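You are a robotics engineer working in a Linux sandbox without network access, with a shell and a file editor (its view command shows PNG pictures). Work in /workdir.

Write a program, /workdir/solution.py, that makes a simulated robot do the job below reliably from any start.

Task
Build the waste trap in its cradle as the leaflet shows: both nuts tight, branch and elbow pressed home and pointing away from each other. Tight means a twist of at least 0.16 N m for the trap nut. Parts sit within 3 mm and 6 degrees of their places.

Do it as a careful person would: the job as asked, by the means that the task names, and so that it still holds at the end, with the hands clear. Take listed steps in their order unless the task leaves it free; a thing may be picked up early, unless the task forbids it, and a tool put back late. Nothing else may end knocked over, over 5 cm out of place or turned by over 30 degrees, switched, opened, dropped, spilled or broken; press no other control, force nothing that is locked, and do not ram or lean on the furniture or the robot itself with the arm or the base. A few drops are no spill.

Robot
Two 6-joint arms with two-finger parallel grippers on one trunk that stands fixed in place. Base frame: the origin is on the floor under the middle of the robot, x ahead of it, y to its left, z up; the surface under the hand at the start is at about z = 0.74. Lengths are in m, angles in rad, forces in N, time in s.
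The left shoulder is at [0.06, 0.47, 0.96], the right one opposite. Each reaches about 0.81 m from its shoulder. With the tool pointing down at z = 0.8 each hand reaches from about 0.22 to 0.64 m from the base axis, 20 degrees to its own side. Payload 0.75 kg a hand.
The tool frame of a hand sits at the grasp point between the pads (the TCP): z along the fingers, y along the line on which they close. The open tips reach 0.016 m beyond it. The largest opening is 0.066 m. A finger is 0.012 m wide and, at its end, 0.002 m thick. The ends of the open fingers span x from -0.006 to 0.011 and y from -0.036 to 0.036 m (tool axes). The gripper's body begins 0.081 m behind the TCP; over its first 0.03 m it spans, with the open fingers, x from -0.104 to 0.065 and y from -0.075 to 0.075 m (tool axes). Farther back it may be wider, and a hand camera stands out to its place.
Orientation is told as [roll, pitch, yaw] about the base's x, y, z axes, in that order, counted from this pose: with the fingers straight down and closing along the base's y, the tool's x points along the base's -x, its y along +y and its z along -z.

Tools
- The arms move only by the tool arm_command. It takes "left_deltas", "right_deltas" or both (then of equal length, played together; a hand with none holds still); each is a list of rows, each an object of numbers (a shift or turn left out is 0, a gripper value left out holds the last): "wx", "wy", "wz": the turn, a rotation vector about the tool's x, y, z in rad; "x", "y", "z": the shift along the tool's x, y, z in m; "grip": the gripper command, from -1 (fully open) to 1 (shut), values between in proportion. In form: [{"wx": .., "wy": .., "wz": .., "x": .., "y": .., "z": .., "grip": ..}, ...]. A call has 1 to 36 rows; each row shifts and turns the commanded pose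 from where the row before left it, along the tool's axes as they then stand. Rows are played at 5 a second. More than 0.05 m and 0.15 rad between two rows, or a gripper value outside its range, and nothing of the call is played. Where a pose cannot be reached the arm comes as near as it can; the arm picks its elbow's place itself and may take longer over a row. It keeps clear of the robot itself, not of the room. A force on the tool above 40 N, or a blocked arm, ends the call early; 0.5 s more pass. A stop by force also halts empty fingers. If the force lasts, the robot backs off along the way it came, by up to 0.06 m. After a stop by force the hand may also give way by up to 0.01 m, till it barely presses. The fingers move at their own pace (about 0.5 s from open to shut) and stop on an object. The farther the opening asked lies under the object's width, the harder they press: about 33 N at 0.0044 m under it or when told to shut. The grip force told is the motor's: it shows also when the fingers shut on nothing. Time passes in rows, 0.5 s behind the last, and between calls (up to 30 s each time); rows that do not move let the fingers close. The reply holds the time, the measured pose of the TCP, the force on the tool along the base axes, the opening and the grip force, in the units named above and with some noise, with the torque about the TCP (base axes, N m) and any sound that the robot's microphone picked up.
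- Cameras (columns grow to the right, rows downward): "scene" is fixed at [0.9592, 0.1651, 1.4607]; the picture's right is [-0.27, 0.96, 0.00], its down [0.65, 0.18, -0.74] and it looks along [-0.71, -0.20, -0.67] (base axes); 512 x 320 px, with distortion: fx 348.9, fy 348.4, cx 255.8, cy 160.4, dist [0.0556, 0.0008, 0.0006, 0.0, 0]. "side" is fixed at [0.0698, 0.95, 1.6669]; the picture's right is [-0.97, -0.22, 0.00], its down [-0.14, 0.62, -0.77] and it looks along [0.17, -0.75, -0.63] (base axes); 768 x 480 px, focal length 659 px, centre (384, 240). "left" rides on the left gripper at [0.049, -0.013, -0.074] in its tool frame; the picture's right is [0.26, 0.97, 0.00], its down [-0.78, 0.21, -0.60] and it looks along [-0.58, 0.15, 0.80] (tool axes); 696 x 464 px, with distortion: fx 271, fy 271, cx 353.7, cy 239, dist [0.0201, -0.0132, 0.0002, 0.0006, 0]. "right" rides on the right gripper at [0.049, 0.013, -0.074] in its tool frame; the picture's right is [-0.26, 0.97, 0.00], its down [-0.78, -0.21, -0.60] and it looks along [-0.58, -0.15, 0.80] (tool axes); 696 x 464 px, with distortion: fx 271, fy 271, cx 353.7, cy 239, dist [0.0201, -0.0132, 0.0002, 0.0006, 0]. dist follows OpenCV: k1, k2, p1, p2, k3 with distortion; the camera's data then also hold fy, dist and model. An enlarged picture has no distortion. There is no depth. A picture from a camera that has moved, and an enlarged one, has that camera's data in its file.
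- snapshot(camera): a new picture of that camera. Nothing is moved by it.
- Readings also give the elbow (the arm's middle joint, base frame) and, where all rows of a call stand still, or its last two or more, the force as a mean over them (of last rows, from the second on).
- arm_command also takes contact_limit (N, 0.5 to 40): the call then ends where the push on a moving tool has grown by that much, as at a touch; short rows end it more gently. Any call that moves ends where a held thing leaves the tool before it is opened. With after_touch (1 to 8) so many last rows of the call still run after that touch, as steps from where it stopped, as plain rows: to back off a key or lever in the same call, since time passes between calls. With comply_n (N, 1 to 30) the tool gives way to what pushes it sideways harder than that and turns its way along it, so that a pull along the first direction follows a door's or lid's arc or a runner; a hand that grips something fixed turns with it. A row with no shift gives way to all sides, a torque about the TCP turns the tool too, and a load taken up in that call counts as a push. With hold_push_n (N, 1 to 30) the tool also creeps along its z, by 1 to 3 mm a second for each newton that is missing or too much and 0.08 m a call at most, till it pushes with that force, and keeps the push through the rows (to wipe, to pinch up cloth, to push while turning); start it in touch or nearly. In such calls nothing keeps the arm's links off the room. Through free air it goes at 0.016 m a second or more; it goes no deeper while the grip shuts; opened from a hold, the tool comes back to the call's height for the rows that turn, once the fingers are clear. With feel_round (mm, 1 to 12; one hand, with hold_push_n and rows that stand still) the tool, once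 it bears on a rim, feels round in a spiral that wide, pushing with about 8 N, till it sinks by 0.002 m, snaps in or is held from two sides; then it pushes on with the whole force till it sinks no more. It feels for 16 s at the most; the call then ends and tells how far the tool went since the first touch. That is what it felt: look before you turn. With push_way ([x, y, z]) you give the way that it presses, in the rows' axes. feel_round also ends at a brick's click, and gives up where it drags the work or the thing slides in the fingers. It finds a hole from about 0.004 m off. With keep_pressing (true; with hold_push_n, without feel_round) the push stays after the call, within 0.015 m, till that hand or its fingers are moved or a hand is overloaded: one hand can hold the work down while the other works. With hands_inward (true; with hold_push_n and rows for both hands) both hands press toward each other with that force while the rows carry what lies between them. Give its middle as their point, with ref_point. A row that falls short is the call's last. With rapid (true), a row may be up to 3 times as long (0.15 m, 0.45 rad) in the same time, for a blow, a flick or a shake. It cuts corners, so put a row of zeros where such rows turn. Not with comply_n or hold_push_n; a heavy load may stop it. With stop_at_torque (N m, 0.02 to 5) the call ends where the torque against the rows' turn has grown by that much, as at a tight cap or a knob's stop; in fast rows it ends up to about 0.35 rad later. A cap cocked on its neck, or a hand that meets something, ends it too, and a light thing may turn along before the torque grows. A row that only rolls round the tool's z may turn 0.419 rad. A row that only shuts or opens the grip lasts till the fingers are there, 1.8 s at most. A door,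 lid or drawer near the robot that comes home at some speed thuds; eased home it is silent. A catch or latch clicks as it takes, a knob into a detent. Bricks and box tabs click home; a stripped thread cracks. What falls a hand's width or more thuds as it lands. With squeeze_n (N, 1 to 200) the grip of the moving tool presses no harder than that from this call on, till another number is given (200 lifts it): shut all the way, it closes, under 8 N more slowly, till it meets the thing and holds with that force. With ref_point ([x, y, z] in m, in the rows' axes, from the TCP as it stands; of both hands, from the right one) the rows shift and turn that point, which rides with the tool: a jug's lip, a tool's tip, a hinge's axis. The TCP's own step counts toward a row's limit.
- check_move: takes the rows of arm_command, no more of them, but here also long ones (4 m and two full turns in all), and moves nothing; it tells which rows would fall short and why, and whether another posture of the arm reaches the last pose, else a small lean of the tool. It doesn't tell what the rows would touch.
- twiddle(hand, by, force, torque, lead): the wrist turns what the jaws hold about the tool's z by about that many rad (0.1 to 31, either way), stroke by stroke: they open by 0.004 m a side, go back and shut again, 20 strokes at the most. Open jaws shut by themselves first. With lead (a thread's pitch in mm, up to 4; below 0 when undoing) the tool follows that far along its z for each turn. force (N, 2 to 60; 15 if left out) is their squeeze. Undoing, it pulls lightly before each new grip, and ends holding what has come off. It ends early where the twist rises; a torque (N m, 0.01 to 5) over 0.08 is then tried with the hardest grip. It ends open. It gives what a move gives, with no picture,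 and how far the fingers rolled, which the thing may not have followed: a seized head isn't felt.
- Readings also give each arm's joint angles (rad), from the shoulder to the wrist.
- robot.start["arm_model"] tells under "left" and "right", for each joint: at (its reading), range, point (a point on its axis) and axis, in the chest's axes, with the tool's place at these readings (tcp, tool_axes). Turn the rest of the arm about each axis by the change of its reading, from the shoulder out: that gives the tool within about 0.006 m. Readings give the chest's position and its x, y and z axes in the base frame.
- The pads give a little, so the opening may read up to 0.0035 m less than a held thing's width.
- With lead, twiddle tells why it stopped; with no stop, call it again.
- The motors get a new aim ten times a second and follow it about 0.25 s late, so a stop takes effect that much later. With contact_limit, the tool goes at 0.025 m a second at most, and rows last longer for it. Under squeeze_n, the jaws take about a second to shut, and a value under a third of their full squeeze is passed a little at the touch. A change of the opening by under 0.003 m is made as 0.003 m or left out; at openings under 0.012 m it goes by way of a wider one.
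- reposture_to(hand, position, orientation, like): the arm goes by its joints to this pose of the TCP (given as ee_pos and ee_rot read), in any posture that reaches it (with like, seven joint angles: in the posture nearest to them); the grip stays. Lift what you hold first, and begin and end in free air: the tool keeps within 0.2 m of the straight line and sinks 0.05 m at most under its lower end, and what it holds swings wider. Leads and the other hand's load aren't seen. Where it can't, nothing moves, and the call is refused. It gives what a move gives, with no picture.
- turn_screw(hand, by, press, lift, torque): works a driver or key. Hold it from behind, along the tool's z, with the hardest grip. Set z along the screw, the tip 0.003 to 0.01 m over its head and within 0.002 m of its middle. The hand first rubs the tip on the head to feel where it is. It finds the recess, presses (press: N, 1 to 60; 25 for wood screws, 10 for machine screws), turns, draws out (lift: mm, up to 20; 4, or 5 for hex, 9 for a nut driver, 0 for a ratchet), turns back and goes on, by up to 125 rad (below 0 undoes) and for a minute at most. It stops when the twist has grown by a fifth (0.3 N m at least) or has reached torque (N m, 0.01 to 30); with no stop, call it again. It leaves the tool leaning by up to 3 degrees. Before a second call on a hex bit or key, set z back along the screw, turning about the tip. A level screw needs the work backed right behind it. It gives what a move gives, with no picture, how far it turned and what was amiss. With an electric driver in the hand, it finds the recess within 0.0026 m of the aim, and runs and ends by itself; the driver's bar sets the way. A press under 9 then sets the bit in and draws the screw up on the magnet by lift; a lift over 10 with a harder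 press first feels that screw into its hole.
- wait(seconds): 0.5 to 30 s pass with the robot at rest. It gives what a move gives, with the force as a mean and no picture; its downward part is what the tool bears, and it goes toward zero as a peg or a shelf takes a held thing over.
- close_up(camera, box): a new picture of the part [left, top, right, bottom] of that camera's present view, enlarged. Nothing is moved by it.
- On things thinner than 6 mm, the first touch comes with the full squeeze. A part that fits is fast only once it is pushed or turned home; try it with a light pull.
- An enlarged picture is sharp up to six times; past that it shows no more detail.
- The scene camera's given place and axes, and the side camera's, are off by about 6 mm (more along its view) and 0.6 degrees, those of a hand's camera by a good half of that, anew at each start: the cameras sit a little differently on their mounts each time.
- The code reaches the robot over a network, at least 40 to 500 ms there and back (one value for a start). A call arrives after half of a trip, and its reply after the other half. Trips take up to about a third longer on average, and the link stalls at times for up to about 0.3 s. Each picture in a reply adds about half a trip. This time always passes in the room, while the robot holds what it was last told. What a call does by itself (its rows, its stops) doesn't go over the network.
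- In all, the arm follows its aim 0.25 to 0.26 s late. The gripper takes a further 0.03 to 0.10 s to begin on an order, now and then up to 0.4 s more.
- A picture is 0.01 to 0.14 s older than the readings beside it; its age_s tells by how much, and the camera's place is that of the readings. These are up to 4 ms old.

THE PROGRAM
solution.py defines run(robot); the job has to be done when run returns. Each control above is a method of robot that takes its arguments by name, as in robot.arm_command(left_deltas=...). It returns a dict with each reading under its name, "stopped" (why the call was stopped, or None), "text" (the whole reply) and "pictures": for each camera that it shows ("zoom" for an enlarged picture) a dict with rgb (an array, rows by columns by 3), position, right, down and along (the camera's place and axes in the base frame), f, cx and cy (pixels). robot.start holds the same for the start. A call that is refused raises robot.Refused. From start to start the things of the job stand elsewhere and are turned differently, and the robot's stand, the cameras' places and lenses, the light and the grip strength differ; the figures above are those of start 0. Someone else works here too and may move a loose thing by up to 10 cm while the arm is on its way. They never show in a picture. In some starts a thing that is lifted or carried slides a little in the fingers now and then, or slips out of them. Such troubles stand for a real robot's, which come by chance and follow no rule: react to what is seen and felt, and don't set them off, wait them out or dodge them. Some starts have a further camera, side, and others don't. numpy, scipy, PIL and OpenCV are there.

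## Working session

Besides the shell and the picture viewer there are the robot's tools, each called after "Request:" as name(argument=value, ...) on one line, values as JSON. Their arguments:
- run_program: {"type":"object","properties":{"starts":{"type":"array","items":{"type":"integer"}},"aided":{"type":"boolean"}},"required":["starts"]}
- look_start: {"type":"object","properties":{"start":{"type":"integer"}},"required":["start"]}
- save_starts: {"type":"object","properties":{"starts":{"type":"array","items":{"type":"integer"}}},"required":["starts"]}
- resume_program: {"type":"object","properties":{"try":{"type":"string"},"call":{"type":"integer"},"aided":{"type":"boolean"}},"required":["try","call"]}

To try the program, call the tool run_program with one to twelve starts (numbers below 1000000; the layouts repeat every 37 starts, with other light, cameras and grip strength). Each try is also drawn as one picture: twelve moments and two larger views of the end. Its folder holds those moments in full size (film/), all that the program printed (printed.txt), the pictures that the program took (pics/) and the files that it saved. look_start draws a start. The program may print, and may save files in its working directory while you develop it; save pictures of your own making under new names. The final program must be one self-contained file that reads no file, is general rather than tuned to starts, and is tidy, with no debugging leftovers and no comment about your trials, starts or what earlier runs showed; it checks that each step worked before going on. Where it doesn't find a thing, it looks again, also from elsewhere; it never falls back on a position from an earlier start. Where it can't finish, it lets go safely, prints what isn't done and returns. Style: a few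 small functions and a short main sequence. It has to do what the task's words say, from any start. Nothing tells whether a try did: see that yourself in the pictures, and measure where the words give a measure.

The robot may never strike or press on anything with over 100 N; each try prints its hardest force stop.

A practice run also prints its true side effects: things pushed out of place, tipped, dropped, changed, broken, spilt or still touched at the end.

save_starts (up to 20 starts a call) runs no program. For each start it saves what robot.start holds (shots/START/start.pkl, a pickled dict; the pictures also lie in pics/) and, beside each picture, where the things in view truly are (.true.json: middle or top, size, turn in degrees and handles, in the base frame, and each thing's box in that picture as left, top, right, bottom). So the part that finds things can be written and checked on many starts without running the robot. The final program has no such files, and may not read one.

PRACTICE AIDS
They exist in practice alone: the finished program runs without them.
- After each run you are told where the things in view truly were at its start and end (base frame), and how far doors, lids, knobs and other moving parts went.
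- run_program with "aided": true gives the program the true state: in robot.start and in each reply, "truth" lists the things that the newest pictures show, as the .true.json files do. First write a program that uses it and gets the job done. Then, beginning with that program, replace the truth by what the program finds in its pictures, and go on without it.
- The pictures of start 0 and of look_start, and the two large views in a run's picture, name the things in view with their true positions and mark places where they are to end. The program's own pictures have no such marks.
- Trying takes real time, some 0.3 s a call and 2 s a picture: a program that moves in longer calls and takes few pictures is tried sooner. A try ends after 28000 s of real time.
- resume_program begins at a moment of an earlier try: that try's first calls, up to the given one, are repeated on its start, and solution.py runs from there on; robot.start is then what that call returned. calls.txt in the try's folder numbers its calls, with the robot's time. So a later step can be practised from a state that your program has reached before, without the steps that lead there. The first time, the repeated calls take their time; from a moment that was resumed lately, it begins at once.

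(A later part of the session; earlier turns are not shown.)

```bash
cd /workdir; sed -n 655,700p runs/050_start155/log.txt | cut -c1-300; cat src/60_finding.py
```

```text
   # 554 relook
relook elbow True 0.75 [ 0.54  0.45 -0.24] [ 329.4  -327.21  782.07]
   # 556 relook
relook elbow True 0.74 [0.65 0.13 0.35] [ 330.05 -327.08  782.41]
   # 558 relook
  miss [-1.68  1.12  1.69]
shut t 919.9 tcp [ 345.59 -313.12  797.12] lead [  3.  -1.  -7. -16.   0.  17.] F [-1.5, 0.4, 6.2] M [-0.36, 0.12, -0.01] gap 0.0462 32.7 
DRAW IN [-0.05  4.89  0.  ] 12 [33.11 33.23 33.34 33.45 33.56 33.67 33.78 33.89 34.   34.11 34.23 34.34]
  load 0.64 gap 0.0462 [2.43 2.62 0.16] [-30.54 -25.99]
   # 561 sight
FREE 5.844797453158399
carry 0 1.5818493242182154 -1 lean 98 yaw -104
REFUSED it found no way there; nothing moved [ 0.31 -1.64  2.31  0.86  0.44  1.98] [ 0.47 -0.76  1.76 -1.11 -1.44  0.5 ]
FOLLOW 0.40 [ 0.87 -6.38 -2.97] [-0.08  0.02 -0.11]
   # 564 follow
FOLLOW 0.40 [ 1.23 -6.22 -2.84] [-0.02  0.13 -0.31]
   # 565 follow
TROUBLE elbow the trap is not to be seen under it
carry 8 0.558684792950426 1 lean 36 yaw -62
REFUSED it found no way there; nothing moved [ 0.47 -1.08  1.74 -1.19 -1.28  0.83] [ 1.04 -1.2   1.19  0.44  1.08  2.43]
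  load 0.76 gap 0.0462 [ 0.   -0.01  0.03] [  0.64 -41.61]
   # 570 sight
put down t 950.0 tcp [257.86   8.09 798.35] lead [-2.  4. -4. -1. -2. -6.] F [-2.9, -4.6, 8.9] M [-0.22, 0.24, 0.25] gap 0.0462 33.0 
1.1772668196088354
clear [ 0.86 -0.24 -1.36]
clear [ 1.12  0.32 -0.56]
FOLLOW 0.70 [ 0.66 -0.47  0.22] [-0.2  -0.01  0.13]
   # 579 follow
SEAT elbow 0.31 [-7.2  -3.08] short 1.4 [8.97 6.79] yaw -120.8 share 0.89
   # 580 seat
FOLLOW 0.72 [ 1.18 -1.48 -0.08] [-0.09 -0.07  0.28]
   # 583 follow
SEAT elbow 0.32 [-0.62 56.06] short 21.8 [ -4.37 -56.33] yaw 47.4 share 0.89
   # 584 seat
FOLLOW 0.72 [ 0.16 -0.29  0.13] [-0.19  0.26  0.12]
   # 587 follow
SEAT elbow 0.29 [-7.97  3.02] short 11.6 [6.39 4.91] yaw -147.9 share 0.96
   # 588 seat
plan elbow right cost 2.1 pitch 90 lean 44 [ 0.  0. 12.] 1
relook elbow True 0.73 [ 0.43 -2.68 -0.03] [260.68 -13.22 784.62]
   # 591 relook
plan elbow right cost 2.1 pitch 90 lean 44 [ 0.  0. 12.] 1
plan elbow right cost 2.1 pitch 90 lean 44 [ 0.  0. 12.] 1
relook elbow True 0.70 [-1.16  2.87  0.49] [259.52 -10.35 785.11]
   # 596 relook
relook elbow True 0.74 [-0.35  0.03 -0.13] [259.17 -10.32 784.98]

# ---------------------------------------------------------------- finding the parts

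ANY_TURN = pose(Rotation.random(5000, random_state=0).as_matrix())
WIDE, FINGERTIPS = (90, 0, 606, 344), (155, 80, 551, 344)  # parts of a hand camera's view
BEND_BELLY = box_points((-22, -60, -70), (22, 60, -38))


def resting(view, shape, point, floor, turns):
    """Poses of a shape that rests at a height with its middle in line with a point."""
    heights = floor - ((shape.skin[::4] - shape.middle) @ turns[:, 2, :3].T).min(0)
    return shift(view.ground(view.project(point), heights)) @ turns @ shift(-shape.middle)


def outline_guesses(view, shape, point, floor, blob):
    """The resting poses whose outlines agree best with a blob."""
    poses = resting(view, shape, point, floor, ANY_TURN if shape in (BRANCH, ELBOW) else ANY_TURN[:1500])
    facing = shift(view.eye) @ swing(Z, point - view.eye)
    cell = 4 * MM / norm(point - view.eye)
    local = apply(inv(facing) @ poses, shape.skin)
    u, v = np.moveaxis(np.int32(local[..., :2] / local[..., 2:] / cell + 18).clip(0, 35), -1, 0)
    outlines = np.zeros((len(poses), 36, 36), bool)
    outlines[np.arange(len(poses))[:, None], u, v] = True
    outlines = np.float32(ndimage.binary_closing(outlines, np.ones((1, 2, 2)))).reshape(len(poses), -1)
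    moves, cells = np.mgrid[-4:5, -4:5].reshape(2, -1).T, np.mgrid[-17.5:18, -17.5:18].reshape(2, -1).T
    rays = np.insert((moves[:, None] + cells) * cell, 2, 1, axis=-1)
    seen = np.float32(view.sample(blob, apply(facing, rays)))
    shared = outlines @ seen.T
    overlap = shared / (outlines.sum(1)[:, None] + seen.sum(1) - shared)
    return [Thing(shape, shift(facing[:3, :2] @ moves[overlap[i].argmax()] * 4 * MM) @ poses[i])
            for i in np.argsort(-overlap.max(1))[:60]]


def identify(bench, view, point, red):
    """Which part makes the blob at a point, and how it lies."""
    def rated(thing, score):
        covered = (view.cover(thing) & blob).sum() / max(blob.sum(), 1)
        return thing, score * min(covered / .85, 1) * min(view.share(thing, known) / .8, 1) * bench.bears(thing)

    found, known = blobs(bench, view, red), bench.things()
    if not found:
        return None
    point, blob = min(found, key=lambda blob: norm(blob[0] - point))
    off_board = box_distance(apply(inv(bench.bend.at), point)[:2], *FIXTURES[0, :, :2])
    floor = np.interp(off_board, (-.03, .02), (BOARD, TABLE))
    for lying in (False, True):
        results = []
        for shape in [shape for shape in bench.missing(*bench.loose) if (shape is WASHER) == red]:
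            if lying:
                guesses = best_of([result for guess in outline_guesses(view, shape, point, floor, blob)
                                   for result in view.slide(guess, .006, known, (-.12, 0, .12))], 10)
            else:
                guesses = view.slide(Thing(shape, resting(view, shape, point, floor, np.eye(4)[None])[0]), .06, known)
                guesses += [result for guess, _ in guesses for result in view.slide(guess, .02, known)]
            results += [rated(*view.refine(guess, known)) for guess, _ in guesses]
        for thing, _ in best_of(results, 4 if lying else 1):
            results.append(rated(*view.orient(view.track(thing, known)[0], known)))
        for thing, score in best_of(results, 1):
            log('identify', lying, point, [(NAMES[t.shape], round(c, 2)) for t, c in best_of(results, 4)])  #D
            if score > (.55 if lying else .63):
                return thing
    return None


def blobs(bench, view, red):
    """Pale or red patches over the table that nothing known explains: their places and pixels."""
    pixels = np.dstack(np.meshgrid(*map(np.arange, view.free.shape[::-1])))
    ground = view.ground(pixels, BOARD)
    ahead, across, _ = np.moveaxis(apply(inv(bench.bend.at), ground), -1, 0)
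    area = ((ground - view.eye) @ view.at[:3, 2] / view.f) ** 2
    mask = np.uint8(view.red if red else view.pale) & (np.abs(across) < .47) & (ahead > -.26)
    mask &= view.ground(pixels, PLATFORM[1][2])[..., 0] > PLATFORM[1][0] + .008
    labels = cv2.connectedComponents(mask)[1]
    beyond, cut = (np.bincount(labels.ravel(), weights.ravel())[labels] for weights in (
        area * (ahead > .2), 1 - cv2.erode(view.free, np.ones((3, 3)))))
    mask &= ~((beyond > np.where(cut > 0, 5e-4, 6e-3)) & (ahead > .14))
    cv2.fillConvexPoly(mask, view.hull(apply(bench.bend.at, BEND_BELLY)), 0)
    for thing in bench.things():
        mask &= 1 - view.cover(thing, 3 * MM)
    count, labels = cv2.connectedComponents(mask if red else cv2.morphologyEx(mask, cv2.MORPH_OPEN, np.ones((3, 3))))
    sizes = np.bincount(labels.ravel(), area.ravel(), count)
    return [(view.ground(pixels[labels == i].mean(0), BOARD + .025), np.uint8(labels == i))
            for i in 1 + np.argsort(-sizes[1:]) if sizes[i] > (1.5e-4 if red else 5e-4)]


def relook(bench, arm, thing, span=.03):
    """Corrects a thing's pose from a new picture. Tells whether it is there, or None if it is hidden."""
    view, others = arm.look(thing.skin, span * .7 + .006), bench.around(thing)
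    if view.share(thing, others) < .3:
        return None
    seen, score = view.track(thing, others, span)
    if span > .025 and bench.bears(thing):
        seen, score = view.orient(seen, others)
    there = is_real(view, seen, score) and bool(bench.bears(seen) or not bench.bears(thing))
    log('relook', NAMES[thing.shape], there, '%.2f' % score, (seen.middle - thing.middle) * 1e3, seen.middle * 1e3); draw(view, [seen], 'relook')  #D
    if there:
        thing.at = steadied(seen, thing.at)
    return there


def follow(bench, arm):
    """Tells whether the trap is seen. If the loose board has slid, all that is known is shifted along with it."""
    trap = Thing(joined(bench.bend, *bench.built), bench.bend.at)
    others = bench.newest + ([Thing(arm.load.shape, arm.tool @ arm.load.at)] if arm.load else [])
    for span, yaws in ((.03, (0,)), (.1, (0, -.05, .05, -.1, .1))):
        view, guesses = arm.look(trap.skin, span), [trap.at]
        for at in about(trap.middle, turn(Z, yaws)) @ trap.at:
            guesses += [shift(view.ground(view.project(guess.middle), trap.middle[2]) - trap.middle) @ at
                        for guess, _ in view.slide(Thing(trap.shape, at), span, others)]
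        seen, score = best_of([view.fit(Thing(trap.shape, at), others, ROUGH[:5], (.02, .006)) for at in guesses], 1)[0]
        moved, turned = seen.middle - trap.middle, rotvec(seen.at @ inv(trap.at))
        log('FOLLOW %.2f' % score, moved * 1e3, turned / DEG); draw(view, [seen], 'follow')  #D
        if score > .5 and abs(moved[2]) < .006:
            for thing in bench.things() if norm(moved[:2]) > .004 or abs(turned[2]) > 1.5 * DEG else ():
                thing.at = shift(moved * [1, 1, 0]) @ about(trap.middle, turn(Z, turned[2])) @ thing.at
            return True
    return False


def steadied(thing, before):
    """A fitted pose, set upright if it nearly is, and without a turn that leaves the shape the same."""
    axis = thing.at[:3, 2]
    if thing.shape in (LONG_PIPE, SHORT_PIPE, WASHER) and axis @ [-.3, 0, 1] < 0:
        axis = -axis
    R = thing.at if thing.shape in (BRANCH, ELBOW) else before
    R = swing(R[:3, 2], Z if angle_between(axis, Z) < 4 * DEG else axis) @ pose(R[:3, :3])
    return shift(thing.middle) @ R @ shift(-thing.shape.middle)


def is_real(view, thing, score):
    """Whether a fit is good and has its shape's colour."""
    pixels = (view.cover(thing) & view.free) > 0
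    coloured = view.red if thing.shape is WASHER else view.paleness > .35
    return bool(score > .45 and pixels.any() and coloured[pixels].mean() > .1)


def inspect(bench, spot, distance, swivel=0):
    """Looks at a spot, forgets the parts that have left it, and makes out new ones. Returns the doubtful places."""
    arm, doubts = bench.nearest_arm(spot), []
    arm.grip(OPEN)
    bench.travel(arm, bench.viewpoint(arm, spot, distance, 0, swivel))
    for thing in list(bench.loose):
        if norm(thing.middle - spot) < .1 and relook(bench, arm, thing) is False:
            bench.loose.remove(thing)
    if not bench.missing():
        return doubts
    view = arm.look(box=WIDE)
    draw(view, bench.things(), 'wide')  #D
    for red in (True, False):
        for point, _ in blobs(bench, view, red):
            if norm(point - spot) < .16 and any((shape is WASHER) == red for shape in bench.missing()):
                zoom = arm.look(point + .06 * np.r_[np.eye(3), -np.eye(3)], .015)
                thing = identify(bench, zoom, point, red)
                draw(zoom, [thing] if thing else [], 'ident')  #D
                if not thing:
                    doubts.append(point)
                elif all(other.distance(thing.skin).min() > -.002 or norm(other.middle - thing.middle) > .035
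                         for other in bench.things()):
                    bench.loose.append(thing)
    return doubts


def survey(bench, start, enough):
    """Looks over the bench, outward from a point and then from other sides, till enough is known."""
    for swivel, distance in ((0, .3), (40, .24), (-40, .24)):
        queue, spot = [apply(bench.bend.at, [x, y, -.085]) for x in (-.14, -.02, .1) for y in (-.3, -.1, .1, .3)], start
        while queue and not enough():
            spot = queue.pop(int(np.argmin([norm((other - spot) * [1, 2, 1]) for other in queue])))
            for point in inspect(bench, spot, distance, swivel):
                if not enough() and all(thing.distance(point) > .02 for thing in bench.things()):
                    inspect(bench, point, .2, -swivel)


def locate(bench, shape, near, suits):
    """A loose part of a shape, freshly seen. Of two, both must be found; one that lies on the work goes first."""
    for _ in range(3):
        survey(bench, near, lambda: shape not in bench.missing())
        loose = [thing for thing in bench.loose if thing.shape is shape]
        if shape in bench.missing() or not loose:
            break
        thing = min(loose, key=lambda thing: (bench.bears(thing), not suits(thing), norm(thing.middle - near)))
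        inspect(bench, thing.middle, .2)
        if thing in bench.loose:
            return thing
        near = thing.middle
    raise Trouble("it is nowhere to be seen", tries=2)


def find_bend(bench):
    """Finds the bend in wide pictures of the bench, roughly. A glimpse of it tells where to look next."""
    spots = [np.array([x, y, .82]) for x in (.47, .4, .55) for y in (.07, -.07, .2, -.2)]
    for _ in range(len(spots) - 1):
        spot = spots.pop(0)
        arm = bench.nearest_arm(spot)
        bench.travel(arm, bench.viewpoint(arm, spot, .33))
        view = arm.look(box=WIDE)
        guesses = [result for x in np.arange(.34, .68, .08) for y in np.arange(-.28, .3, .08) for result in
                   view.slide(Thing(BEND, shift([x, y, RIM])), .045, spins=(-.3, -.15, 0, .15, .3))]
        for guess, _ in best_of(guesses, 4):
            view = arm.look(guess.skin, .04)
            seen, score = view.track(guess)
            log('find bend', score, view.share(seen), seen.at[:3, 3]); draw(view, [seen], 'bend')  #D
            if score > .62 and seen.at[2, 2] > .98 and abs(seen.at[2, 3] - RIM) < .03:
                if view.share(seen) > .7:
                    bench.bend.at = shift([*seen.at[:2, 3], RIM]) @ turn(Z, np.arctan(seen.at[1, 0] / seen.at[0, 0]))
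                    return
                if norm(seen.middle - spot) > .03 and norm(seen.middle - spots[0]) > .03:
                    spots.insert(0, seen.middle)
    raise Trouble("the bend is nowhere to be seen")


def calibrate(bench):
    """Finds the offsets of the joints and the true place of the bend. Tells on which side its blue band is."""
    sights, blue = [], np.zeros(2)
    for arm in bench.arms:
        backdrops = []
        for distance, tilt, swivel, roll in ((.24, 0, 0, 0), (.17, 30, 40, 0), (.17, 10, 0, 90), (.17, 10, 0, -90),
                                             (.17, 30, -40, 0), (.15, 20, 0, 0)):
            bench.travel(arm, bench.viewpoint(arm, bench.bend.middle, distance, tilt, swivel, roll))
            backdrops.append(arm.look(box=FINGERTIPS))
            view = arm.look(bench.bend.skin, .03)
            seen, score = view.track(bench.bend, span=.04)
            log('bend', score, (seen.at[:3, 3] - bench.bend.at[:3, 3]) * 1e3)  #D
            if score > .62:
                sights.append((arm, arm.q, inv(view.at) @ seen.at))
                adjust(bench, sights)
                for i, y in enumerate((.045, -.045)):
                    band = apply(seen.at, [0, y, -.025])
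                    blue[i] += view.sample(view.paleness, band + .024 * unit((view.eye - band) * [1, 1, 0]))
        arm.find_fingers(backdrops)
    log('blue', blue)  #D
    if len(sights) < 6:
        raise Trouble("the bend can't be seen well enough")
    adjust(bench, sights)
    return 1 if blue[0] > blue[1] else -1


def adjust(bench, sights):
    """Sets the joint offsets and the bend's pose that agree best with all sights of it."""
    def misfit(x):
        bias, bend = dict(zip(bench.arms, x[:12].reshape(2, 6))), shift(x[12:15]) @ turn(Z, x[15])
        errors = np.array([inv(bend) @ arm.kin.tool(q + bias[arm]) @ arm.mount @ seen for arm, q, seen in sights])
        return np.r_[errors[:, :3, 3].ravel() / MM, rotvec(errors).ravel() / (.5 * DEG),
                     x[:12] / np.tile([.015, .008, .012, .04, .025, .04], 2), (x[14] - RIM) / .002]

    x = np.r_[np.zeros(12), bench.bend.at[:3, 3], 0]
    x = least_squares(misfit, x, loss="soft_l1", x_scale=.01).x
    if len(sights) > 10: log('calib', x * 1e3, np.sqrt(np.mean(misfit(x) ** 2)))  #D
    bench.arms[0].bias, bench.arms[1].bias = x[:12].reshape(2, 6)
    bench.bend.at = shift(x[12:15]) @ turn(Z, x[15])
```

```bash
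cd /workdir; wc -l src/*.py; cat dev/final.sh; dev/final.sh /tmp/final.py; wc -l /tmp/final.py; python3 dev/lint.py /tmp/final.py; cat src/00_geometry.py src/10_shapes.py
```

```text
   93 src/00_geometry.py
  140 src/10_shapes.py
  206 src/20_vision.py
   56 src/30_kinematics.py
  205 src/40_arm.py
  146 src/50_bench.py
  251 src/60_finding.py
  173 src/70_planning.py
  424 src/80_handling.py
   57 src/90_main.py
 1751 total
#!/bin/bash
# builds the final (stripped) program into $1 (default solution.py)
cd /workdir; out=${1:-solution.py}
python3 - "$out" <<'PY'
import sys,glob,re
text=''
for f in sorted(glob.glob('/workdir/src/*.py')):
    part=''.join(l for l in open(f) if not l.rstrip().endswith('#D')).strip('\n')
    text+=part+'\n\n\n'
text=text.rstrip('\n')+'\n'
compile(text,'solution','exec')
open(sys.argv[1],'w').write(text)
for i,l in enumerate(text.split('\n'),1):
    if len(l)>120: print('long',i,len(l),l.strip()[:70])
print(text.count('\n'),'lines')
PY
1714 lines
1714 /tmp/final.py
unused top ['run']
long function lower 30
"""Builds the waste trap: pipes, washers, nuts, appliance branch and outlet elbow.

Every part is a dimensioned model that is fitted to the edges in the hand cameras' pictures.
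A part is found, gripped in a way that also suits its seat, guided onto the seat by sight,
pushed or screwed home, and then looked at again before the next step begins.
"""
import collections
import contextlib
import functools
import itertools

import cv2
import numpy as np
from numpy.linalg import inv, norm
from scipy import ndimage
from scipy.optimize import least_squares
from scipy.spatial.transform import Rotation

MM = 1e-3
DEG = np.pi / 180
X, Y, Z = np.eye(3)


class Trouble(Exception):
    """A step did not work out. It is given up once the same has happened so many times."""

    def __init__(self, reason, tries=4):
        super().__init__(reason)
        self.tries = tries


# ---------------------------------------------------------------- geometry (poses are 4 x 4)

def unit(v):
    v = np.asarray(v, float)
    return v / (norm(v, axis=-1, keepdims=True) + 1e-12)


def pose(R=np.eye(3), p=(0, 0, 0)):
    R, p = np.asarray(R, float), np.asarray(p, float)
    T = np.zeros(np.broadcast_shapes(R.shape[:-2], p.shape[:-1]) + (4, 4))
    T[..., :3, :3], T[..., :3, 3], T[..., 3, 3] = R, p, 1
    return T


def shift(p):
    return pose(p=p)


def turn(axis, angle):
    """Pose turned about an axis through the origin; the angle may be an array."""
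    K = np.cross(np.eye(3), unit(axis))
    angle = np.asarray(angle, float)[..., None, None]
    return pose(np.eye(3) + np.sin(angle) * K + (1 - np.cos(angle)) * K @ K)


def spin(vector):
    return turn(vector, norm(vector))


def apply(T, points):
    points = np.asarray(points, float)
    origin = T[..., :3, 3] if points.ndim == 1 else T[..., None, :3, 3]
    return points @ np.swapaxes(T[..., :3, :3], -1, -2) + origin


def rotvec(T):
    return Rotation.from_matrix(T[..., :3, :3]).as_rotvec()


def about(point, T):
    """The turn T, made about a point instead of the origin."""
    return shift(point) @ T @ shift(-np.asarray(point))


def swing(a, b):
    """The smallest turn that takes direction a to direction b."""
    axis = np.cross(a, b)
    return turn(axis if norm(axis) > 1e-9 else np.cross(a, [.6, .8, .1]), angle_between(a, b))


def angle_between(a, b):
    return np.arctan2(norm(np.cross(a, b), axis=-1), (np.asarray(a) * b).sum(-1))


def wrap(angle):
    return (angle + np.pi) % (2 * np.pi) - np.pi


def box_distance(points, low, high):
    d = np.maximum(np.subtract(low, points), points - np.asarray(high))
    return norm(np.maximum(d, 0), axis=-1) + np.minimum(d.max(-1), 0)

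# ---------------------------------------------------------------- shapes

class Shape:
    """A solid made of lathed pieces: (profile of (radius, height), origin, axis, with rims?), in mm."""

    def __init__(self, *pieces):
        self.pieces = pieces
        rims, bands = [], []
        for profile, origin, axis, with_rims in pieces:
            T, corners = shift(np.multiply(origin, MM)) @ swing(Z, axis), np.multiply(profile, MM)
            sides = np.roll(corners, -1, 0) - corners
            normals = unit(sides[:, ::-1] * [1, -1])
            for (r, h), side, before, normal in zip(corners, sides, np.roll(normals, 1, 0), normals):
                if with_rims and r > 0 and before[0] * normal[1] - before[1] * normal[0] > .45:
                    out = (T @ turn(Z, np.linspace(0, 2 * np.pi, int(np.pi * r / MM), endpoint=False)))[:, :3, 0]
                    n = unit(before + normal)
                    rims.append(np.c_[apply(T, h * Z) + r * out, np.cross(axis, out), n[0] * out + n[1] * T[:3, 2]])
                count = round(norm(side) / (2 * MM)) if normal[0] > .8 else 0
                for part in (np.arange(count) + .5) / max(count, 1):
                    bands.append(np.r_[apply(T, (h + part * side[1]) * Z), axis, r + part * side[0], normal])
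        self.rims, self.bands = np.vstack(rims), np.array(bands)
        spread = self.bands[:, 6:7] * np.sqrt(np.maximum(1 - self.bands[:, 3:6] ** 2, 0))
        extent = np.vstack([self.rims[:, :3], self.bands[:, :3] + spread, self.bands[:, :3] - spread])
        self.low, self.high = extent.min(0) - 4 * MM, extent.max(0) + 4 * MM
        self.middle, self.radius = (self.low + self.high) / 2, norm(self.high - self.low) / 2

    def solid(self):
        """Occupancy on a grid of millimetres."""
        grid = np.stack(np.meshgrid(*map(np.arange, self.low / MM, self.high / MM), indexing="ij"), -1)
        solid = np.zeros(grid.shape[:3], bool)
        for profile, origin, axis, _ in self.pieces:
            section = cv2.fillPoly(np.zeros((1000, 200), np.uint8), [np.int32(np.add(profile, [0, 100]) * 4)], 1)
            h = (grid - origin) @ np.asarray(axis, float)
            r = np.sqrt(np.maximum(((grid - origin) ** 2).sum(-1) - h * h, 0))
            solid |= section[np.int32(4 * h + 400.5).clip(0, 999), np.int32(4 * r + .5).clip(0, 199)] > 0
        return solid

    def field(self):
        return (ndimage.distance_transform_edt(~self.solid) - ndimage.distance_transform_edt(self.solid)) * MM

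    def skin(self):
        """Points spread over the surface."""
        cells = np.argwhere(self.solid & ~ndimage.binary_erosion(self.solid))
        return self.low + MM * cells[np.unique(cells // 5, axis=0, return_index=True)[1]]

    def cell(self, points):
        index = np.clip(np.int32((points - self.low) / MM + .5), 0, np.subtract(self.solid.shape, 1))
        return index[..., 0], index[..., 1], index[..., 2]

    def distance(self, points):
        return self.field[self.cell(points)] + np.maximum(box_distance(points, self.low, self.high), 0)

    def hides(self, points, eye):
        """Whether the solid lies between the points and the eye."""
        way = unit(eye - points)
        first = np.maximum(((self.middle - points) * way).sum(1) - self.radius, 0)
        steps = first[:, None, None] + np.arange(0, 2 * self.radius, 1.5 * MM)[:, None]
        return self.solid[self.cell(points[:, None] + steps * way[:, None])].any(1)

    def edges(self, eye):
        """Points, tangents and normals along the rims and outlines that can be seen from the eye."""
        centre, axis, r, out, up = np.split(self.bands, [3, 6, 7, 8], axis=1)
        h = ((eye - centre) * axis).sum(1, keepdims=True)
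        across = eye - centre - h * axis
        cos = (r * out - h * up) / (out * norm(across, axis=1, keepdims=True) + 1e-9)
        edges = [self.rims]
        for side in (1, -1):
            e = cos * unit(across) + side * np.sqrt(np.maximum(1 - cos * cos, 0)) * np.cross(axis, unit(across))
            edges.append(np.c_[centre + r * e, out * axis - up * e, out * e + up * axis][np.abs(cos[:, 0]) < .97])
        edges = np.vstack(edges)
        return edges[~self.hides(edges[:, :3] + 1.1 * MM * edges[:, 6:], eye)]


def lathe(profile, origin=(0, 0, 0), axis=Z, with_rims=True):
    return profile, origin, axis, with_rims


def pipe_shape(length):
    return Shape(lathe([(16.8, 0), (19.2, 0), (20, 1), (20, length - 1), (19.2, length), (16.8, length)]))


def elbow_shape():
    disc = [(0, -2.8), (22.2, -2.8), (22.2, 2.8), (0, 2.8)]
    bow = [lathe(disc, (26.2 * (1 - np.cos(a)), 0, 20 + 26.2 * np.sin(a)), (np.sin(a), 0, np.cos(a)), False)
           for a in (np.arange(12) + .5) * np.pi / 24]
    outlet = lathe([(21.3, 26.2), (24.1, 26.2), (24.1, 44.2), (21.3, 44.2)], (0, 0, 46.2), X)
    return Shape(lathe(SOCKET + [(21.3, 20.1)]), outlet, *bow)


def spigot_shape():
    barbs = [corner for h in (43.8, 51.5, 59.3) for corner in ((7.8, h - 2.5), (8.8, h))]
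    place = (0, 0, 23.2), (np.cos(30 * DEG), 0, .5)
    return Shape(lathe([(0, 27), (9.7, 27), *barbs, (7.2, 63), (0, 63)], *place, False),
                 lathe([(5, 61), (6.8, 61), (6.8, 64.3), (5, 64.3)], *place))


SOCKET = [(21.3, 0), (24.1, 0), (24.1, 2.2), (25.15, 3), (25.15, 8), (24.1, 9), (24.1, 20.1)]
MOUTH = [(21.05, 0), (21.05, -30), (17.2, -30), (17.2, -36), (0, -36), (0, -38), (27, -38), (27, -30), (23.45, -30),
         (23.45, 0)]
BEND = Shape(lathe(MOUTH, (0, 45, 0)), lathe(MOUTH, (0, -45, 0)))
LONG_PIPE, SHORT_PIPE = pipe_shape(105), pipe_shape(72)
WASHER = Shape(lathe([(21, 0), (24, 0), (24, 7), (21, 7), (20.4, 6), (20.4, 1)]))
NUT = Shape(lathe([(24.7, 0), (27.6, 0), (27.6, 23), (21.3, 23), (20.35, 21.8), (20.35, 19.5), (24.7, 19.5)]))
BARREL = Shape(lathe(SOCKET + [(22.9, 20.1), (22.9, 52.8), (26, 52.8), (26, 63), (25, 64), (19.8, 64), (18.8, 63),
                               (18.8, 22), (21.3, 22)]))
SPIGOT = spigot_shape()
BRANCH = Shape(*BARREL.pieces, *SPIGOT.pieces)
ELBOW = elbow_shape()
ENDS_SWAPPED = about([.0262, 0, .02], turn([-1, 0, 1], np.pi))


class Thing:
    """A shape at a pose."""

    def __init__(self, shape, at):
        self.shape, self.at = shape, at

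    @property
    def middle(self):
        return apply(self.at, self.shape.middle)

    @property
    def skin(self):
        return apply(self.at, self.shape.skin)

    def distance(self, points):
        return self.shape.distance(apply(inv(self.at), points))


@functools.lru_cache(4)
def joined(first, *others):
    """The shape of a thing together with others that are fixed to it."""
    frames = [(thing.shape, inv(first.at) @ thing.at) for thing in (first, *others)]
    return Shape(*[(profile, apply(T, np.multiply(origin, MM)) / MM, T[:3, :3] @ axis, with_rims)
                   for shape, T in frames for profile, origin, axis, with_rims in shape.pieces])
```

```bash
cd /workdir; cat src/20_vision.py src/30_kinematics.py
```

```text
# ---------------------------------------------------------------- fitting shapes to pictures

# How far from their expected places edges are sought in the rounds of a fit, in mm.
FINE, ROUGH = (2.5, 1.6, 1, .6, .4), (4, 2.5, 1.6, 1, .6, .4)


def blueness(rgb):
    _, g, b = cv2.split(cv2.GaussianBlur(np.float32(rgb), (0, 0), 1.2))
    return np.log((b + 3) / (g + 3))


class View:
    """A picture without distortion, taken from the camera pose `at`; `tint` is the board's blueness."""

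    def __init__(self, picture, at, blind=(), tint=-1):
        self.rgb, self.at, self.eye, self.tint = picture["rgb"], at, at[:3, 3], tint
        self.f, self.centre = picture["f"], np.array([picture["cx"], picture["cy"]]) - .5
        self.free = np.ones(self.rgb.shape[:2], np.uint8)
        for points in blind:
            cv2.fillConvexPoly(self.free, self.hull(points), 0)
        self.free[:4] = self.free[-4:] = self.free[:, :4] = self.free[:, -4:] = 0

    def contrast(self):
        """Squared relative gradient with its angle doubled, so that both signs of an edge agree."""
        r, g, b = cv2.split(cv2.GaussianBlur(np.float32(self.rgb), (0, 0), 1.2))
        layers = np.dstack([(r + g + b) / 3, 1.2 * (b - g), 1.2 * (g - r)])
        light = cv2.GaussianBlur(cv2.dilate(layers[..., 0], np.ones((11, 11))), (0, 0), 2) + 10
        slope = (cv2.Sobel(layers, -1, 1, 0) + 1j * cv2.Sobel(layers, -1, 0, 1)) / 8
        doubled = (slope * slope).sum(2) / light ** 2
        return cv2.GaussianBlur(np.float32(np.dstack([doubled.real, doubled.imag])), (0, 0), .8)

    def paleness(self):
        """About 0 on the board, 0.8 on white and grey things, and well over 1 on blue ones."""
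        return (1 - blueness(self.rgb) / self.tint) * self.free

    def pale(self):
        light = cv2.GaussianBlur(self.rgb.max(2), (0, 0), 1.2)
        return (self.paleness > .45) & (light > .27 * np.percentile(light, 90))

    def red(self):
        r, g, _ = cv2.split(cv2.GaussianBlur(np.float32(self.rgb), (0, 0), 1.2))
        return np.uint8((r - g) / (r + g + 12) > .36) & self.free

    @functools.lru_cache(4)
    def edges(self, red):
        """The contrast, or only that of red things."""
        return self.contrast * cv2.dilate(self.red, np.ones((7, 7)))[..., None] if red else self.contrast

    def project(self, points):
        local = apply(inv(self.at), points)
        return self.f * local[..., :2] / np.maximum(local[..., 2:], MM) + self.centre

    def hull(self, points):
        return cv2.convexHull(np.int32(self.project(points).clip(-2e4, 2e4)))

    def ray(self, pixels):
        flat = (np.asarray(pixels) - self.centre) / self.f
        return unit(np.concatenate([flat, np.ones_like(flat[..., :1])], -1) @ self.at[:3, :3].T)

    def ground(self, pixels, height):
        """Where the rays through pixels come down to a height."""
        ray = self.ray(pixels)
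        return self.eye + ray * ((height - self.eye[2]) / np.minimum(ray[..., 2], -.01))[..., None]

    def cover(self, thing, margin=0):
        """The pixels that a thing takes up."""
        mask, scale = np.zeros_like(self.free), self.scale(thing.middle)
        if scale < self.f / .02:
            for pixel in np.int32(self.project(thing.skin).clip(-999, 2e3)).tolist():
                cv2.circle(mask, pixel, int((2.5 * MM + margin) * scale + .5), 1, -1)
        return mask

    def scale(self, point):
        """Pixels per metre at a point."""
        return self.f / max(apply(inv(self.at), point)[2], MM)

    def sample(self, image, points):
        u, v = np.moveaxis(np.int32(self.project(points).clip(0, np.subtract(image.shape[1::-1], 1)) + .5), -1, 0)
        return image[v, u]

    def visible(self, thing, others=()):
        """Edge points and tangents of a thing, in its own frame, that nothing hides."""
        edges = thing.shape.edges(apply(inv(thing.at), self.eye))
        edges = edges[self.sample(self.free, apply(thing.at, edges[:, :3])) > 0]
        for other in others:
            lifted = apply(inv(other.at) @ thing.at, edges[:, :3] + 1.1 * MM * edges[:, 6:])
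            edges = edges[~other.shape.hides(lifted, apply(inv(other.at), self.eye))]
        return edges[:, :3], edges[:, 3:6]

    def nearest_edges(self, thing, points, tangents, width):
        """Normals in the picture, pixels along them to the nearest edge, and the trust in each."""
        pixels = self.project(apply(thing.at, points))
        normal = unit(self.project(apply(thing.at, points + 1e-4 * tangents)) - pixels)[:, ::-1] * [1, -1]
        steps = np.linspace(-3 * width, 3 * width, max(13, int(6 * width) | 1))
        probes = np.float32(pixels[:, None] + steps[:, None] * normal[:, None])
        doubled = cv2.remap(self.edges(thing.shape is WASHER), probes[..., 0], probes[..., 1], cv2.INTER_LINEAR)
        nu, nv = normal[:, :1], normal[:, 1:]
        strength = np.sqrt(np.maximum(doubled[..., 0] * (nu * nu - nv * nv) + doubled[..., 1] * 2 * nu * nv, 0))
        a, b, c = strength[:, :-2], strength[:, 1:-1], strength[:, 2:]
        peak = (b >= a) & (b > c)
        offset = peak * (steps[1:-1] + (steps[1] - steps[0]) * .5 * (a - c) / np.minimum(a - 2 * b + c, -1e-9))
        trust = peak * b * b / (b * b + .012 ** 2) * np.exp(-.5 * (offset / width) ** 2)
        best = np.arange(len(points)), trust.argmax(1)
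        return normal, offset[best], trust[best]

    def fit(self, thing, others=(), widths=FINE, freedom=(.02, .3)):
        """The thing moved onto the picture's edges, and the share of its edges that were found."""
        shape, T = thing.shape, thing.at
        stiffness = np.diag(np.repeat(freedom, 3) ** -2.)
        for width in np.maximum(np.multiply(widths, MM * self.scale(thing.middle)), 1.2):
            local, tangents = self.visible(Thing(shape, T), others)
            if len(local) < 25:
                return thing, 0.
            for _ in range(3):
                points, middle = apply(T, local), apply(T, shape.middle)
                normal, offset, trust = self.nearest_edges(Thing(shape, T), local, tangents, width)
                seen = apply(inv(self.at), points)
                slope = np.c_[normal, -(normal * seen[:, :2]).sum(1) / seen[:, 2]] * self.f / seen[:, 2:]
                slope = slope @ self.at[:3, :3].T
                J = np.c_[slope, np.cross(points - middle, slope)]
                weighted = J.T * trust / (2 * width) ** 2
                back = np.r_[thing.middle - middle, rotvec(thing.at @ inv(T))]
                step = np.linalg.solve(weighted @ J + stiffness, weighted @ offset + stiffness @ back)
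                T = shift(step[:3]) @ about(middle, spin(step[3:])) @ T
        cells = self.project(points) // (2 * MM * self.scale(middle)) @ [1, 1000]
        _, cell, crowd = np.unique(cells, return_inverse=True, return_counts=True)
        return Thing(shape, T), np.average(trust, weights=1 / crowd[cell])

    def slide(self, thing, span, others=(), spins=(0,)):
        """For turns of the thing about the line of sight: its best place within span, with a score."""
        cell = 1.5 * MM * self.scale(thing.middle)
        field = self.coarse(round(cell, 1), thing.shape is WASHER)
        local, tangents = self.visible(thing, others)
        found, most = [], int(span / (1.5 * MM))
        for angle in spins if len(local) >= 25 else ():
            T = about(thing.middle, turn(thing.middle - self.eye, angle)) @ thing.at
            pixels = self.project(apply(T, local))
            tu, tv = (self.project(apply(T, local + 1e-4 * tangents)) - pixels).T
            weight = np.hypot(tu, tv) / np.hypot(tu, tv).max()
            cells = np.int32(((pixels + .5) / round(cell, 1)).clip(-30, np.subtract(field.shape[1::-1], 211))) + 120
            low, high = cells.min(0), cells.max(0) + 1
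            kernel = np.zeros((*(high - low)[::-1], 2), np.float32)
            doubled = -weight * np.exp(2j * np.arctan2(tv, tu))
            np.add.at(kernel, tuple((cells - low).T[::-1]), np.c_[doubled.real, doubled.imag])
            window = field[low[1] - most:high[1] + most, low[0] - most:high[0] + most]
            _, score, _, place = cv2.minMaxLoc(cv2.matchTemplate(window, kernel, cv2.TM_CCORR))
            moved = shift(self.at[:3, :2] @ np.subtract(place, most) * 1.5 * MM) @ T
            found.append((Thing(thing.shape, moved), score / weight.sum() ** .7))
        return found

    @functools.lru_cache(8)
    def coarse(self, cell, red):
        """Edge directions in cells of so many pixels, with a wide empty border."""
        size = norm(self.edges(red), axis=2, keepdims=True)
        field = cv2.GaussianBlur(self.edges(red) / (size + .015 ** 2) * self.free[..., None], (0, 0), cell)
        return np.pad(cv2.resize(field, None, fx=1 / cell, fy=1 / cell), ((120, 120), (120, 120), (0, 0)))

    def track(self, thing, others=(), span=.03):
        """Like fit, for a thing whose place is known only within span."""
        best = self.fit(thing, others)
        for depth in (0, -.5, .5) if best[1] < .8 else ():
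            moved = Thing(thing.shape, shift(depth * span * unit(thing.middle - self.eye)) @ thing.at)
            for guess, _ in best_of(self.slide(moved, span, others, (0, -.07, .07)), 1):
                best = max(best, self.refine(guess, others), key=lambda result: result[1] - .03 * (result is not best))
        return best

    def refine(self, thing, others=()):
        """Like fit, from a rougher guess."""
        return self.fit(self.fit(thing, others, ROUGH[:3])[0], others)

    def orient(self, thing, others=()):
        """Like fit, but also finds where a branch has its spigot, and which end of an elbow is the socket."""
        if thing.shape is BRANCH:
            barrel = self.fit(Thing(BARREL, thing.at), others)[0]
            poses, bare = barrel.at @ turn(Z, np.arange(0, 360, 2) * DEG), ~self.pale & (self.cover(barrel) == 0)
            merits = [self.backing(Thing(SPIGOT, at), [barrel, *others], bare) for at in poses]
            merits[0] += 4
            return self.fit(Thing(BRANCH, poses[np.argmax(merits)]), others)
        result = self.fit(thing, others)
        if thing.shape is ELBOW:
            swapped = self.refine(Thing(ELBOW, result[0].at @ ENDS_SWAPPED), others)
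            return swapped if swapped[1] > result[1] + .015 else result
        return result

    def backing(self, thing, others, bare):
        """How much speaks for a thing at its very pose: edges found, less those missed or on bare board."""
        points, tangents = self.visible(thing, others)
        if not len(points):
            return 0
        trust = self.nearest_edges(thing, points, tangents, max(MM * self.scale(thing.middle), 1.2))[2]
        inside = apply(thing.at, (points + thing.shape.middle) / 2)
        return (trust - .35 - .5 * self.sample(bare, inside)).sum()

    def share(self, thing, others=()):
        """How much of a thing nothing hides."""
        edges = len(self.visible(thing, others)[0]) / len(thing.shape.edges(apply(inv(thing.at), self.eye)))
        return min(edges, self.sample(self.free, thing.skin).mean())


def best_of(results, count):
    return sorted(results, key=lambda result: -result[1])[:count]


# ---------------------------------------------------------------- kinematics

TOOL_DOWN = pose(np.diag([-1., 1., -1.]))
FLANGE = pose(np.c_[-Z, Y, X])
MOVING = [0, 1, 3, 4, 5, 6]


class Kinematics:
    """Joint angles are: swing, shoulder and elbow pitch, forearm roll, wrist pitch, tool roll."""

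    def __init__(self, model, chest):
        point = np.array(model["point"])[MOVING] + chest
        tool = pose(Rotation.from_matrix(np.transpose(model["tool_axes"])).as_matrix(), np.add(model["tcp"], chest))
        self.shoulder = point[1]
        self.upper, self.fore, self.hand = norm(np.diff([*point[[1, 2, 4]], tool[:3, 3]], axis=0), axis=1)
        q = self.solve(tool)[0]
        self.sign = np.sign((self.jacobian(q)[3:].T * np.array(model["axis"])[MOVING]).sum(1))
        self.zero = np.array(model["at"])[MOVING] - self.sign * q
        self.limits = np.sort((np.array(model["range"])[MOVING].T - self.zero) * self.sign, axis=0)

    def links(self, q):
        """Frames of the six joints and of the tool."""
        frames, T = [], shift(self.shoulder)
        for i, (axis, length) in enumerate(zip((Z, Y, Y, X, Y, X), (0, self.upper, self.fore, 0, 0, self.hand))):
            frames.append(T @ turn(axis, q[..., i]))
            T = frames[-1] @ shift(X * length)
        return frames + [T @ FLANGE]

    def tool(self, q):
        return self.links(q)[-1]

    def jacobian(self, q):
        *frames, tool = self.links(q)
        axes = np.array([T[:3, k] for T, k in zip(frames, (2, 1, 1, 0, 1, 0))])
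        return np.c_[np.cross(axes, tool[:3, 3] - np.array(frames)[:, :3, 3]), axes].T

    def solve(self, T, wrist=1):
        """Joint angles for tool poses, with the wrist bent down (1) or up (-1), and the reach to spare."""
        w = T[..., :3, 3] - self.hand * T[..., :3, 2] - self.shoulder
        d = norm(w, axis=-1)
        elbow = np.arccos(np.clip((d * d - self.upper ** 2 - self.fore ** 2) / (2 * self.upper * self.fore), -1, 1))
        lift = np.arctan2(self.fore * np.sin(elbow), self.upper + self.fore * np.cos(elbow))
        heading, dip = np.arctan2(w[..., 1], w[..., 0]), -np.arcsin(w[..., 2] / d) - lift
        W = inv(turn(Z, heading) @ turn(Y, dip + elbow)) @ T @ inv(FLANGE)
        q = [heading, dip, elbow, np.arctan2(wrist * W[..., 1, 0], -wrist * W[..., 2, 0]),
             wrist * np.arccos(np.clip(W[..., 0, 0], -1, 1)), np.arctan2(wrist * W[..., 0, 1], wrist * W[..., 0, 2])]
        return np.stack(q, -1), self.upper + self.fore - d

    def ease(self, T, wrist=1):
        """How freely the arm reaches tool poses: 0 at its limits, 1 and more with room to spare."""
        q, spare = self.solve(T, wrist)
        room = np.minimum(q - self.limits[0], self.limits[1] - q)
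        bend = wrist * q[..., 4] - .2
        return np.min([spare / .025, room[..., 1] / .1, room[..., 2:].min(-1) / .25, bend / .25], axis=0)
```

```bash
cd /workdir; cat src/70_planning.py
```

```text
# ---------------------------------------------------------------- choosing a grasp

# A part meets its base at the point `mouth` (in the base's frame) in the pose `rest`. From there it slides
# down by `depth`, and is then screwed or pressed down by `home`.
Seat = collections.namedtuple("Seat", "base mouth depth home rest", defaults=[0, np.eye(4)])
# A grasp is the tool's pose in the part's frame; `swing` is how far it can turn the part.
Grasp = collections.namedtuple("Grasp", "arm at width wrist cost swing", defaults=[1, 0, 0])
CRAMPED = 20  # the cost of a way on which the hand may brush something

AROUND = turn(Z, np.arange(0, 360, 15) * DEG)
BACK = shift(-.045 * Z)
SPARE = .016
PAD, TIP = np.array([[3, 0, 5], [4, 0, 16]]) * MM
STATIONS = {  # round stretches that the pads can hold: middle, axis, diameter, turns about the axis
    LONG_PIPE: [((0, 0, 84), Z, 40, AROUND), ((0, 0, 62), Z, 40, AROUND)], SHORT_PIPE: [((0, 0, 53), Z, 40, AROUND)],
    WASHER: [], NUT: [((0, 0, 15), Z, 56, AROUND)],
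    BRANCH: [((0, 0, 12), Z, 50, AROUND), ((0, 0, 32), Z, 46, AROUND), ((0, 0, 57), Z, 52, AROUND)],
    ELBOW: [((0, 0, 12), Z, 50, AROUND), ((35, 0, 46), X, 48, AROUND), ((3, 0, 33), Z, 45, AROUND[::12]),
            ((8, 0, 38), Z, 45, AROUND[::12])]}
WALLS = {WASHER: [(22.2, 3.7, 3.6)], NUT: [(23.5, 17, 7.2)]}  # walls to pinch: radius, the tips' height, thickness
STEM = apply(AROUND[::2, None], [[.02, 0, -.006], [.02, 0, -.018]]).reshape(-1, 3)  # a pipe just under a part
LIP = apply(AROUND, [.0255, 0, .001])
COCKED = shift([.003, 0, -.006]) @ turn(Y, 30 * DEG)  # a washer that hangs on a pipe's end by one side


def opening(width):
    return min(width + SPARE, OPEN)


def tips_at(point, tilts):
    """Leaning tool poses that have the fingertips' lowest corner at a point."""
    return shift(point) @ leaning(tilts) @ shift(-TIP - np.outer(np.tanh(4 * tilts), X) * 2.5 * MM)


@functools.cache
def grasps(shape):
    """For each width at which a part can be held: the tool poses for it, in the part's frame."""
    families = []
    for middle, axis, width, turns in STATIONS[shape]:
        tools = (shift(np.multiply(middle, MM)) @ swing(Z, axis) @ turns[:, None]
                 @ leaning(np.arange(-180, 180, 7.5) * DEG) @ shift(-PAD)).reshape(-1, 4, 4)
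        families.append((width * MM, tools[shape.distance(apply(tools, hand_points((width + 2) * MM))).min(1) > 0]))
    for radius, height, thickness in np.multiply(WALLS.get(shape, []), MM):
        pinches = np.concatenate([tips_at([0, y, height], np.arange(-30, 46, 7.5) * DEG) for y in (radius, -radius)])
        families.append((thickness, (AROUND[:, None] @ pinches).reshape(-1, 4, 4)))
    for back in (0, .004, .008, .012, .024, .036):
        families = [(width, tools[shape.distance(apply(tools, hand_points(opening(width)) - back * Z)).min(1) > .0025])
                    for width, tools in families]
    return families


def pitch(grasp):
    return np.arctan2(-grasp[..., 2, 0], -grasp[..., 2, 2])


def trouble_of(bench, arm, stages, gap, target, skip=(), wrists=(1, -1)):
    """For series of tool poses (stages x options): how awkward each is, and the wrist's better bend."""
    ease = np.array([arm.kin.ease(stages, wrist).min(0) for wrist in wrists])
    cost = np.where(ease.max(0) > .15, 3 * (1 - ease.max(0).clip(0, 1.2) / 1.2) ** 2, np.inf)
    for stage in stages[:2]:
        reached = np.isfinite(cost)
        if reached.any():
            room = bench.clearance(stage[reached], hand_points(gap), skip, slack=.008)
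            tightness = ((.012 - room).clip(0) / .009) ** 2 + CRAMPED * (room < -.002)
            cost[reached] += np.where(room > -.01, tightness, np.inf)
    reached = np.isfinite(cost)
    cameras = stages[0][reached] @ arm.mount
    _, down, along = apply(inv(cameras), target).T
    cost[reached] += 1.5 * bench.shaded(cameras[:, :3, 3], target, skip) + 8 * (-down / along - .45).clip(0, .5)
    return cost, np.array(wrists)[ease.argmax(0)]


def blindness_cost(arm, shape, grasp, width):
    """Makes a grasp dearer that is off the socket's axis, or in which the socket's lip or the pipe is hidden."""
    view = View(arm.lens, grasp @ arm.mount, arm.blind_spots(grasp, width))
    stem, lip = (np.mean(view.sample(view.free, ring) * ~shape.hides(ring, view.eye)) for ring in (STEM, LIP))
    seen = min(stem, 2 * lip)
    return 5 * max(.5 - seen, 0) + CRAMPED * (seen < .25) + 60 * norm(apply(grasp, PAD)[:2])


def novelty_cost(bench, tools):
    """Makes the grasps dearer that were tried on this part before."""
    return sum(2 * (norm(rotvec(tools @ inv(tried)), axis=1) < 25 * DEG) for tried in bench.tried_grasps)


def placing(bench, arm, grasp, width, seat, skip=()):
    """For grasps: how awkward the best way to the seat is, with the tool's pose at its mouth and the wrist's bend."""
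    mouth = apply(seat.base.at, seat.mouth)
    tools = (shift(mouth) @ AROUND[:, None] @ seat.rest @ grasp).reshape(-1, 4, 4)
    depth, skip = (0, (*skip, seat.base)) if width < .005 else (seat.depth, skip)
    deep = shift(-depth * Z) @ tools
    cost, wrist = trouble_of(bench, arm, np.array([deep, deep @ BACK, shift(.02 * Z) @ tools]), opening(width),
                             mouth - depth * Z, skip)
    cost = cost.reshape(len(AROUND), -1) + .5 * (1 - AROUND[:, :1, 0]) * (not np.allclose(seat.rest[:3, :3], np.eye(3)))
    best = cost.argmin(0) * len(grasp) + np.arange(len(grasp))
    return cost.min(0), tools[best], wrist[best]


def plan(bench, thing, seat):
    """The arm and grasp that suit both the part where it lies and its seat, if there are any."""
    best, least = None, np.inf
    for arm, (width, poses) in itertools.product(bench.arms, grasps(thing.shape)):
        tools = thing.at @ poses
        cost, wrist = trouble_of(bench, arm, np.array([tools, tools @ BACK, shift(.03 * Z) @ tools]), opening(width),
                                 thing.middle, (thing,))
        cost += .5 * np.hypot(1, pitch(poses) / (20 * DEG) - .6) + .6 * (pitch(poses) < 0) + 3 * (width < .01)
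        shut = bench.clearance(tools, np.vstack(finger_points(width, [TIP[2]])), (thing,))
        cost += novelty_cost(bench, tools) + ((.003 - shut).clip(0) / MM) ** 2
        for i in np.flatnonzero(cost < least) if thing.shape in (BRANCH, ELBOW) and seat.depth else ():
            cost[i] += blindness_cost(arm, thing.shape, poses[i], width)
        for batch in np.array_split(np.argsort(cost), len(cost) // 40 + 1):
            chosen = batch[cost[batch] < least]
            total = cost[chosen] + placing(bench, arm, poses[chosen], width, seat, (thing,))[0] if len(chosen) else []
            if min(total, default=np.inf) < least:
                i, least = chosen[total.argmin()], total.min()
                best = Grasp(arm, poses[i], width, wrist[i], least)
    if best: log('plan', NAMES[thing.shape], best.arm.name, 'cost %.1f' % least, 'pitch %.0f' % (pitch(best.at) / DEG), 'lean %.0f' % (angle_between((thing.at @ best.at)[:3, 2], -Z) / DEG), apply(best.at, PAD) * 1e3, best.wrist)  #D
    return best


def shortfall(thing, seat):
    """How far a part on its base is above its final place."""
    return thing.at[2, 3] - final_place(seat)[2, 3]


def final_place(seat):
    return shift(apply(seat.base.at, seat.mouth) - (seat.depth + seat.home) * Z) @ seat.rest


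def swing_plan(bench, thing, seat, angle=0):
    """The grasp from above that turns a part on its base farthest toward an angle, and can take it down."""
    best, parts, down = None, np.linspace(0, 1, int(abs(angle) / (10 * DEG)) + 2), shift(-shortfall(thing, seat) * Z)
    for arm, (width, poses) in itertools.product(bench.arms, grasps(thing.shape)[:len(STATIONS[thing.shape])]):
        poses = poses[(pitch(poses) > -.1) & (poses[:, 2, 2] < -.55) & (np.abs(poses[:, 2, 1]) < .1)]
        tools, pads = thing.at @ turn(Z, parts * angle)[:, None] @ poses, apply(poses, PAD)
        stages = np.array([down @ tools, [tools[0] @ BACK, *tools[1:]]]).reshape(2, -1, 4, 4)
        cost = trouble_of(bench, arm, stages, opening(width), apply(down, thing.middle), (thing,), (1,))[0]
        cost = cost.reshape(len(parts), -1)
        cost[1:][np.abs(np.diff(arm.joints(tools, 1), axis=0)).max(-1) > .5] = np.inf
        cost = (np.maximum.accumulate(cost) - 4 * np.sqrt(parts)[:, None] + pitch(poses) + 10 * width
                + 60 * norm(pads[:, :2], axis=1) - 6 * pads[:, 2] + .3 * novelty_cost(bench, tools[0]))[1:]
        if cost.size and cost.min() < (best.cost if best else np.inf):
            step, i = np.unravel_index(cost.argmin(), cost.shape)
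            best = Grasp(arm, poses[i], width, 1, cost.min(), parts[step + 1] * angle)
    if best: log('swing', NAMES[thing.shape], best.arm.name, '%.0f of %.0f' % (best.swing / DEG, angle / DEG), 'pitch %.0f' % (pitch(best.at) / DEG), '%.1f' % best.cost, apply(best.at, PAD) * 1e3)  #D
    return best


def poke_plan(bench, base, height, gap, drop, rider):
    """The way for both fingertips down along a part from a height; one is to meet the rider's high side."""
    poses = (AROUND[:, None] @ tips_at(height * Z, np.arange(0, 46, 7.5) * DEG)).reshape(-1, 4, 4)
    tools, best = base.at @ poses, None
    for arm in bench.arms:
        stages = np.array([shift(-drop * Z) @ tools, tools, tools @ BACK])
        cost = trouble_of(bench, arm, stages, gap, rider.middle, (base, rider), (1,))[0]
        cost += 2 * pitch(poses) - 5 * np.abs(tools[:, :3, 1] @ rider.at[:3, 2])
        if cost.min() < (best.cost if best else np.inf):
            best = Grasp(arm, poses[cost.argmin()], gap - SPARE, 1, cost.min())
    if best: log('poke', best.arm.name, 'pitch %.0f' % (pitch(best.at) / DEG), '%.1f' % best.cost)  #D
    return best


def spare_seats(bench, thing):
    """Free places on the board for a part, upright or lying (as it does, unless on its head); the handiest first."""
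    spots = np.array([[x, y, BOARD - RIM] for x in np.arange(-.16, .09, .02) for y in np.arange(-.3, .31, .02)])
    places = apply(bench.bend.at, spots)
    room = bench.distance(places[:, None] + apply(AROUND[:, None], [[.025, 0, .007], [.05, 0, .007]]).reshape(-1, 3))
    spots = spots[np.argsort(norm(places[:, :2] - [.33, 0], axis=1) + (room.min(1) < .0065))]
    lying = pose(thing.at[:3, :3]) if abs(thing.at[2, 2]) < .85 else turn(X, np.pi / 2)
    lying = turn(Z, np.pi - np.arctan2(lying[1, 2], lying[0, 2])) @ lying
    lying = shift([*-apply(lying, thing.shape.middle)[:2], -apply(lying, thing.shape.skin)[:, 2].min()]) @ lying
    return [Seat(bench.bend, spot, 0, 0, rest) for rest in (np.eye(4), lying) for spot in spots[:24:4]]
```

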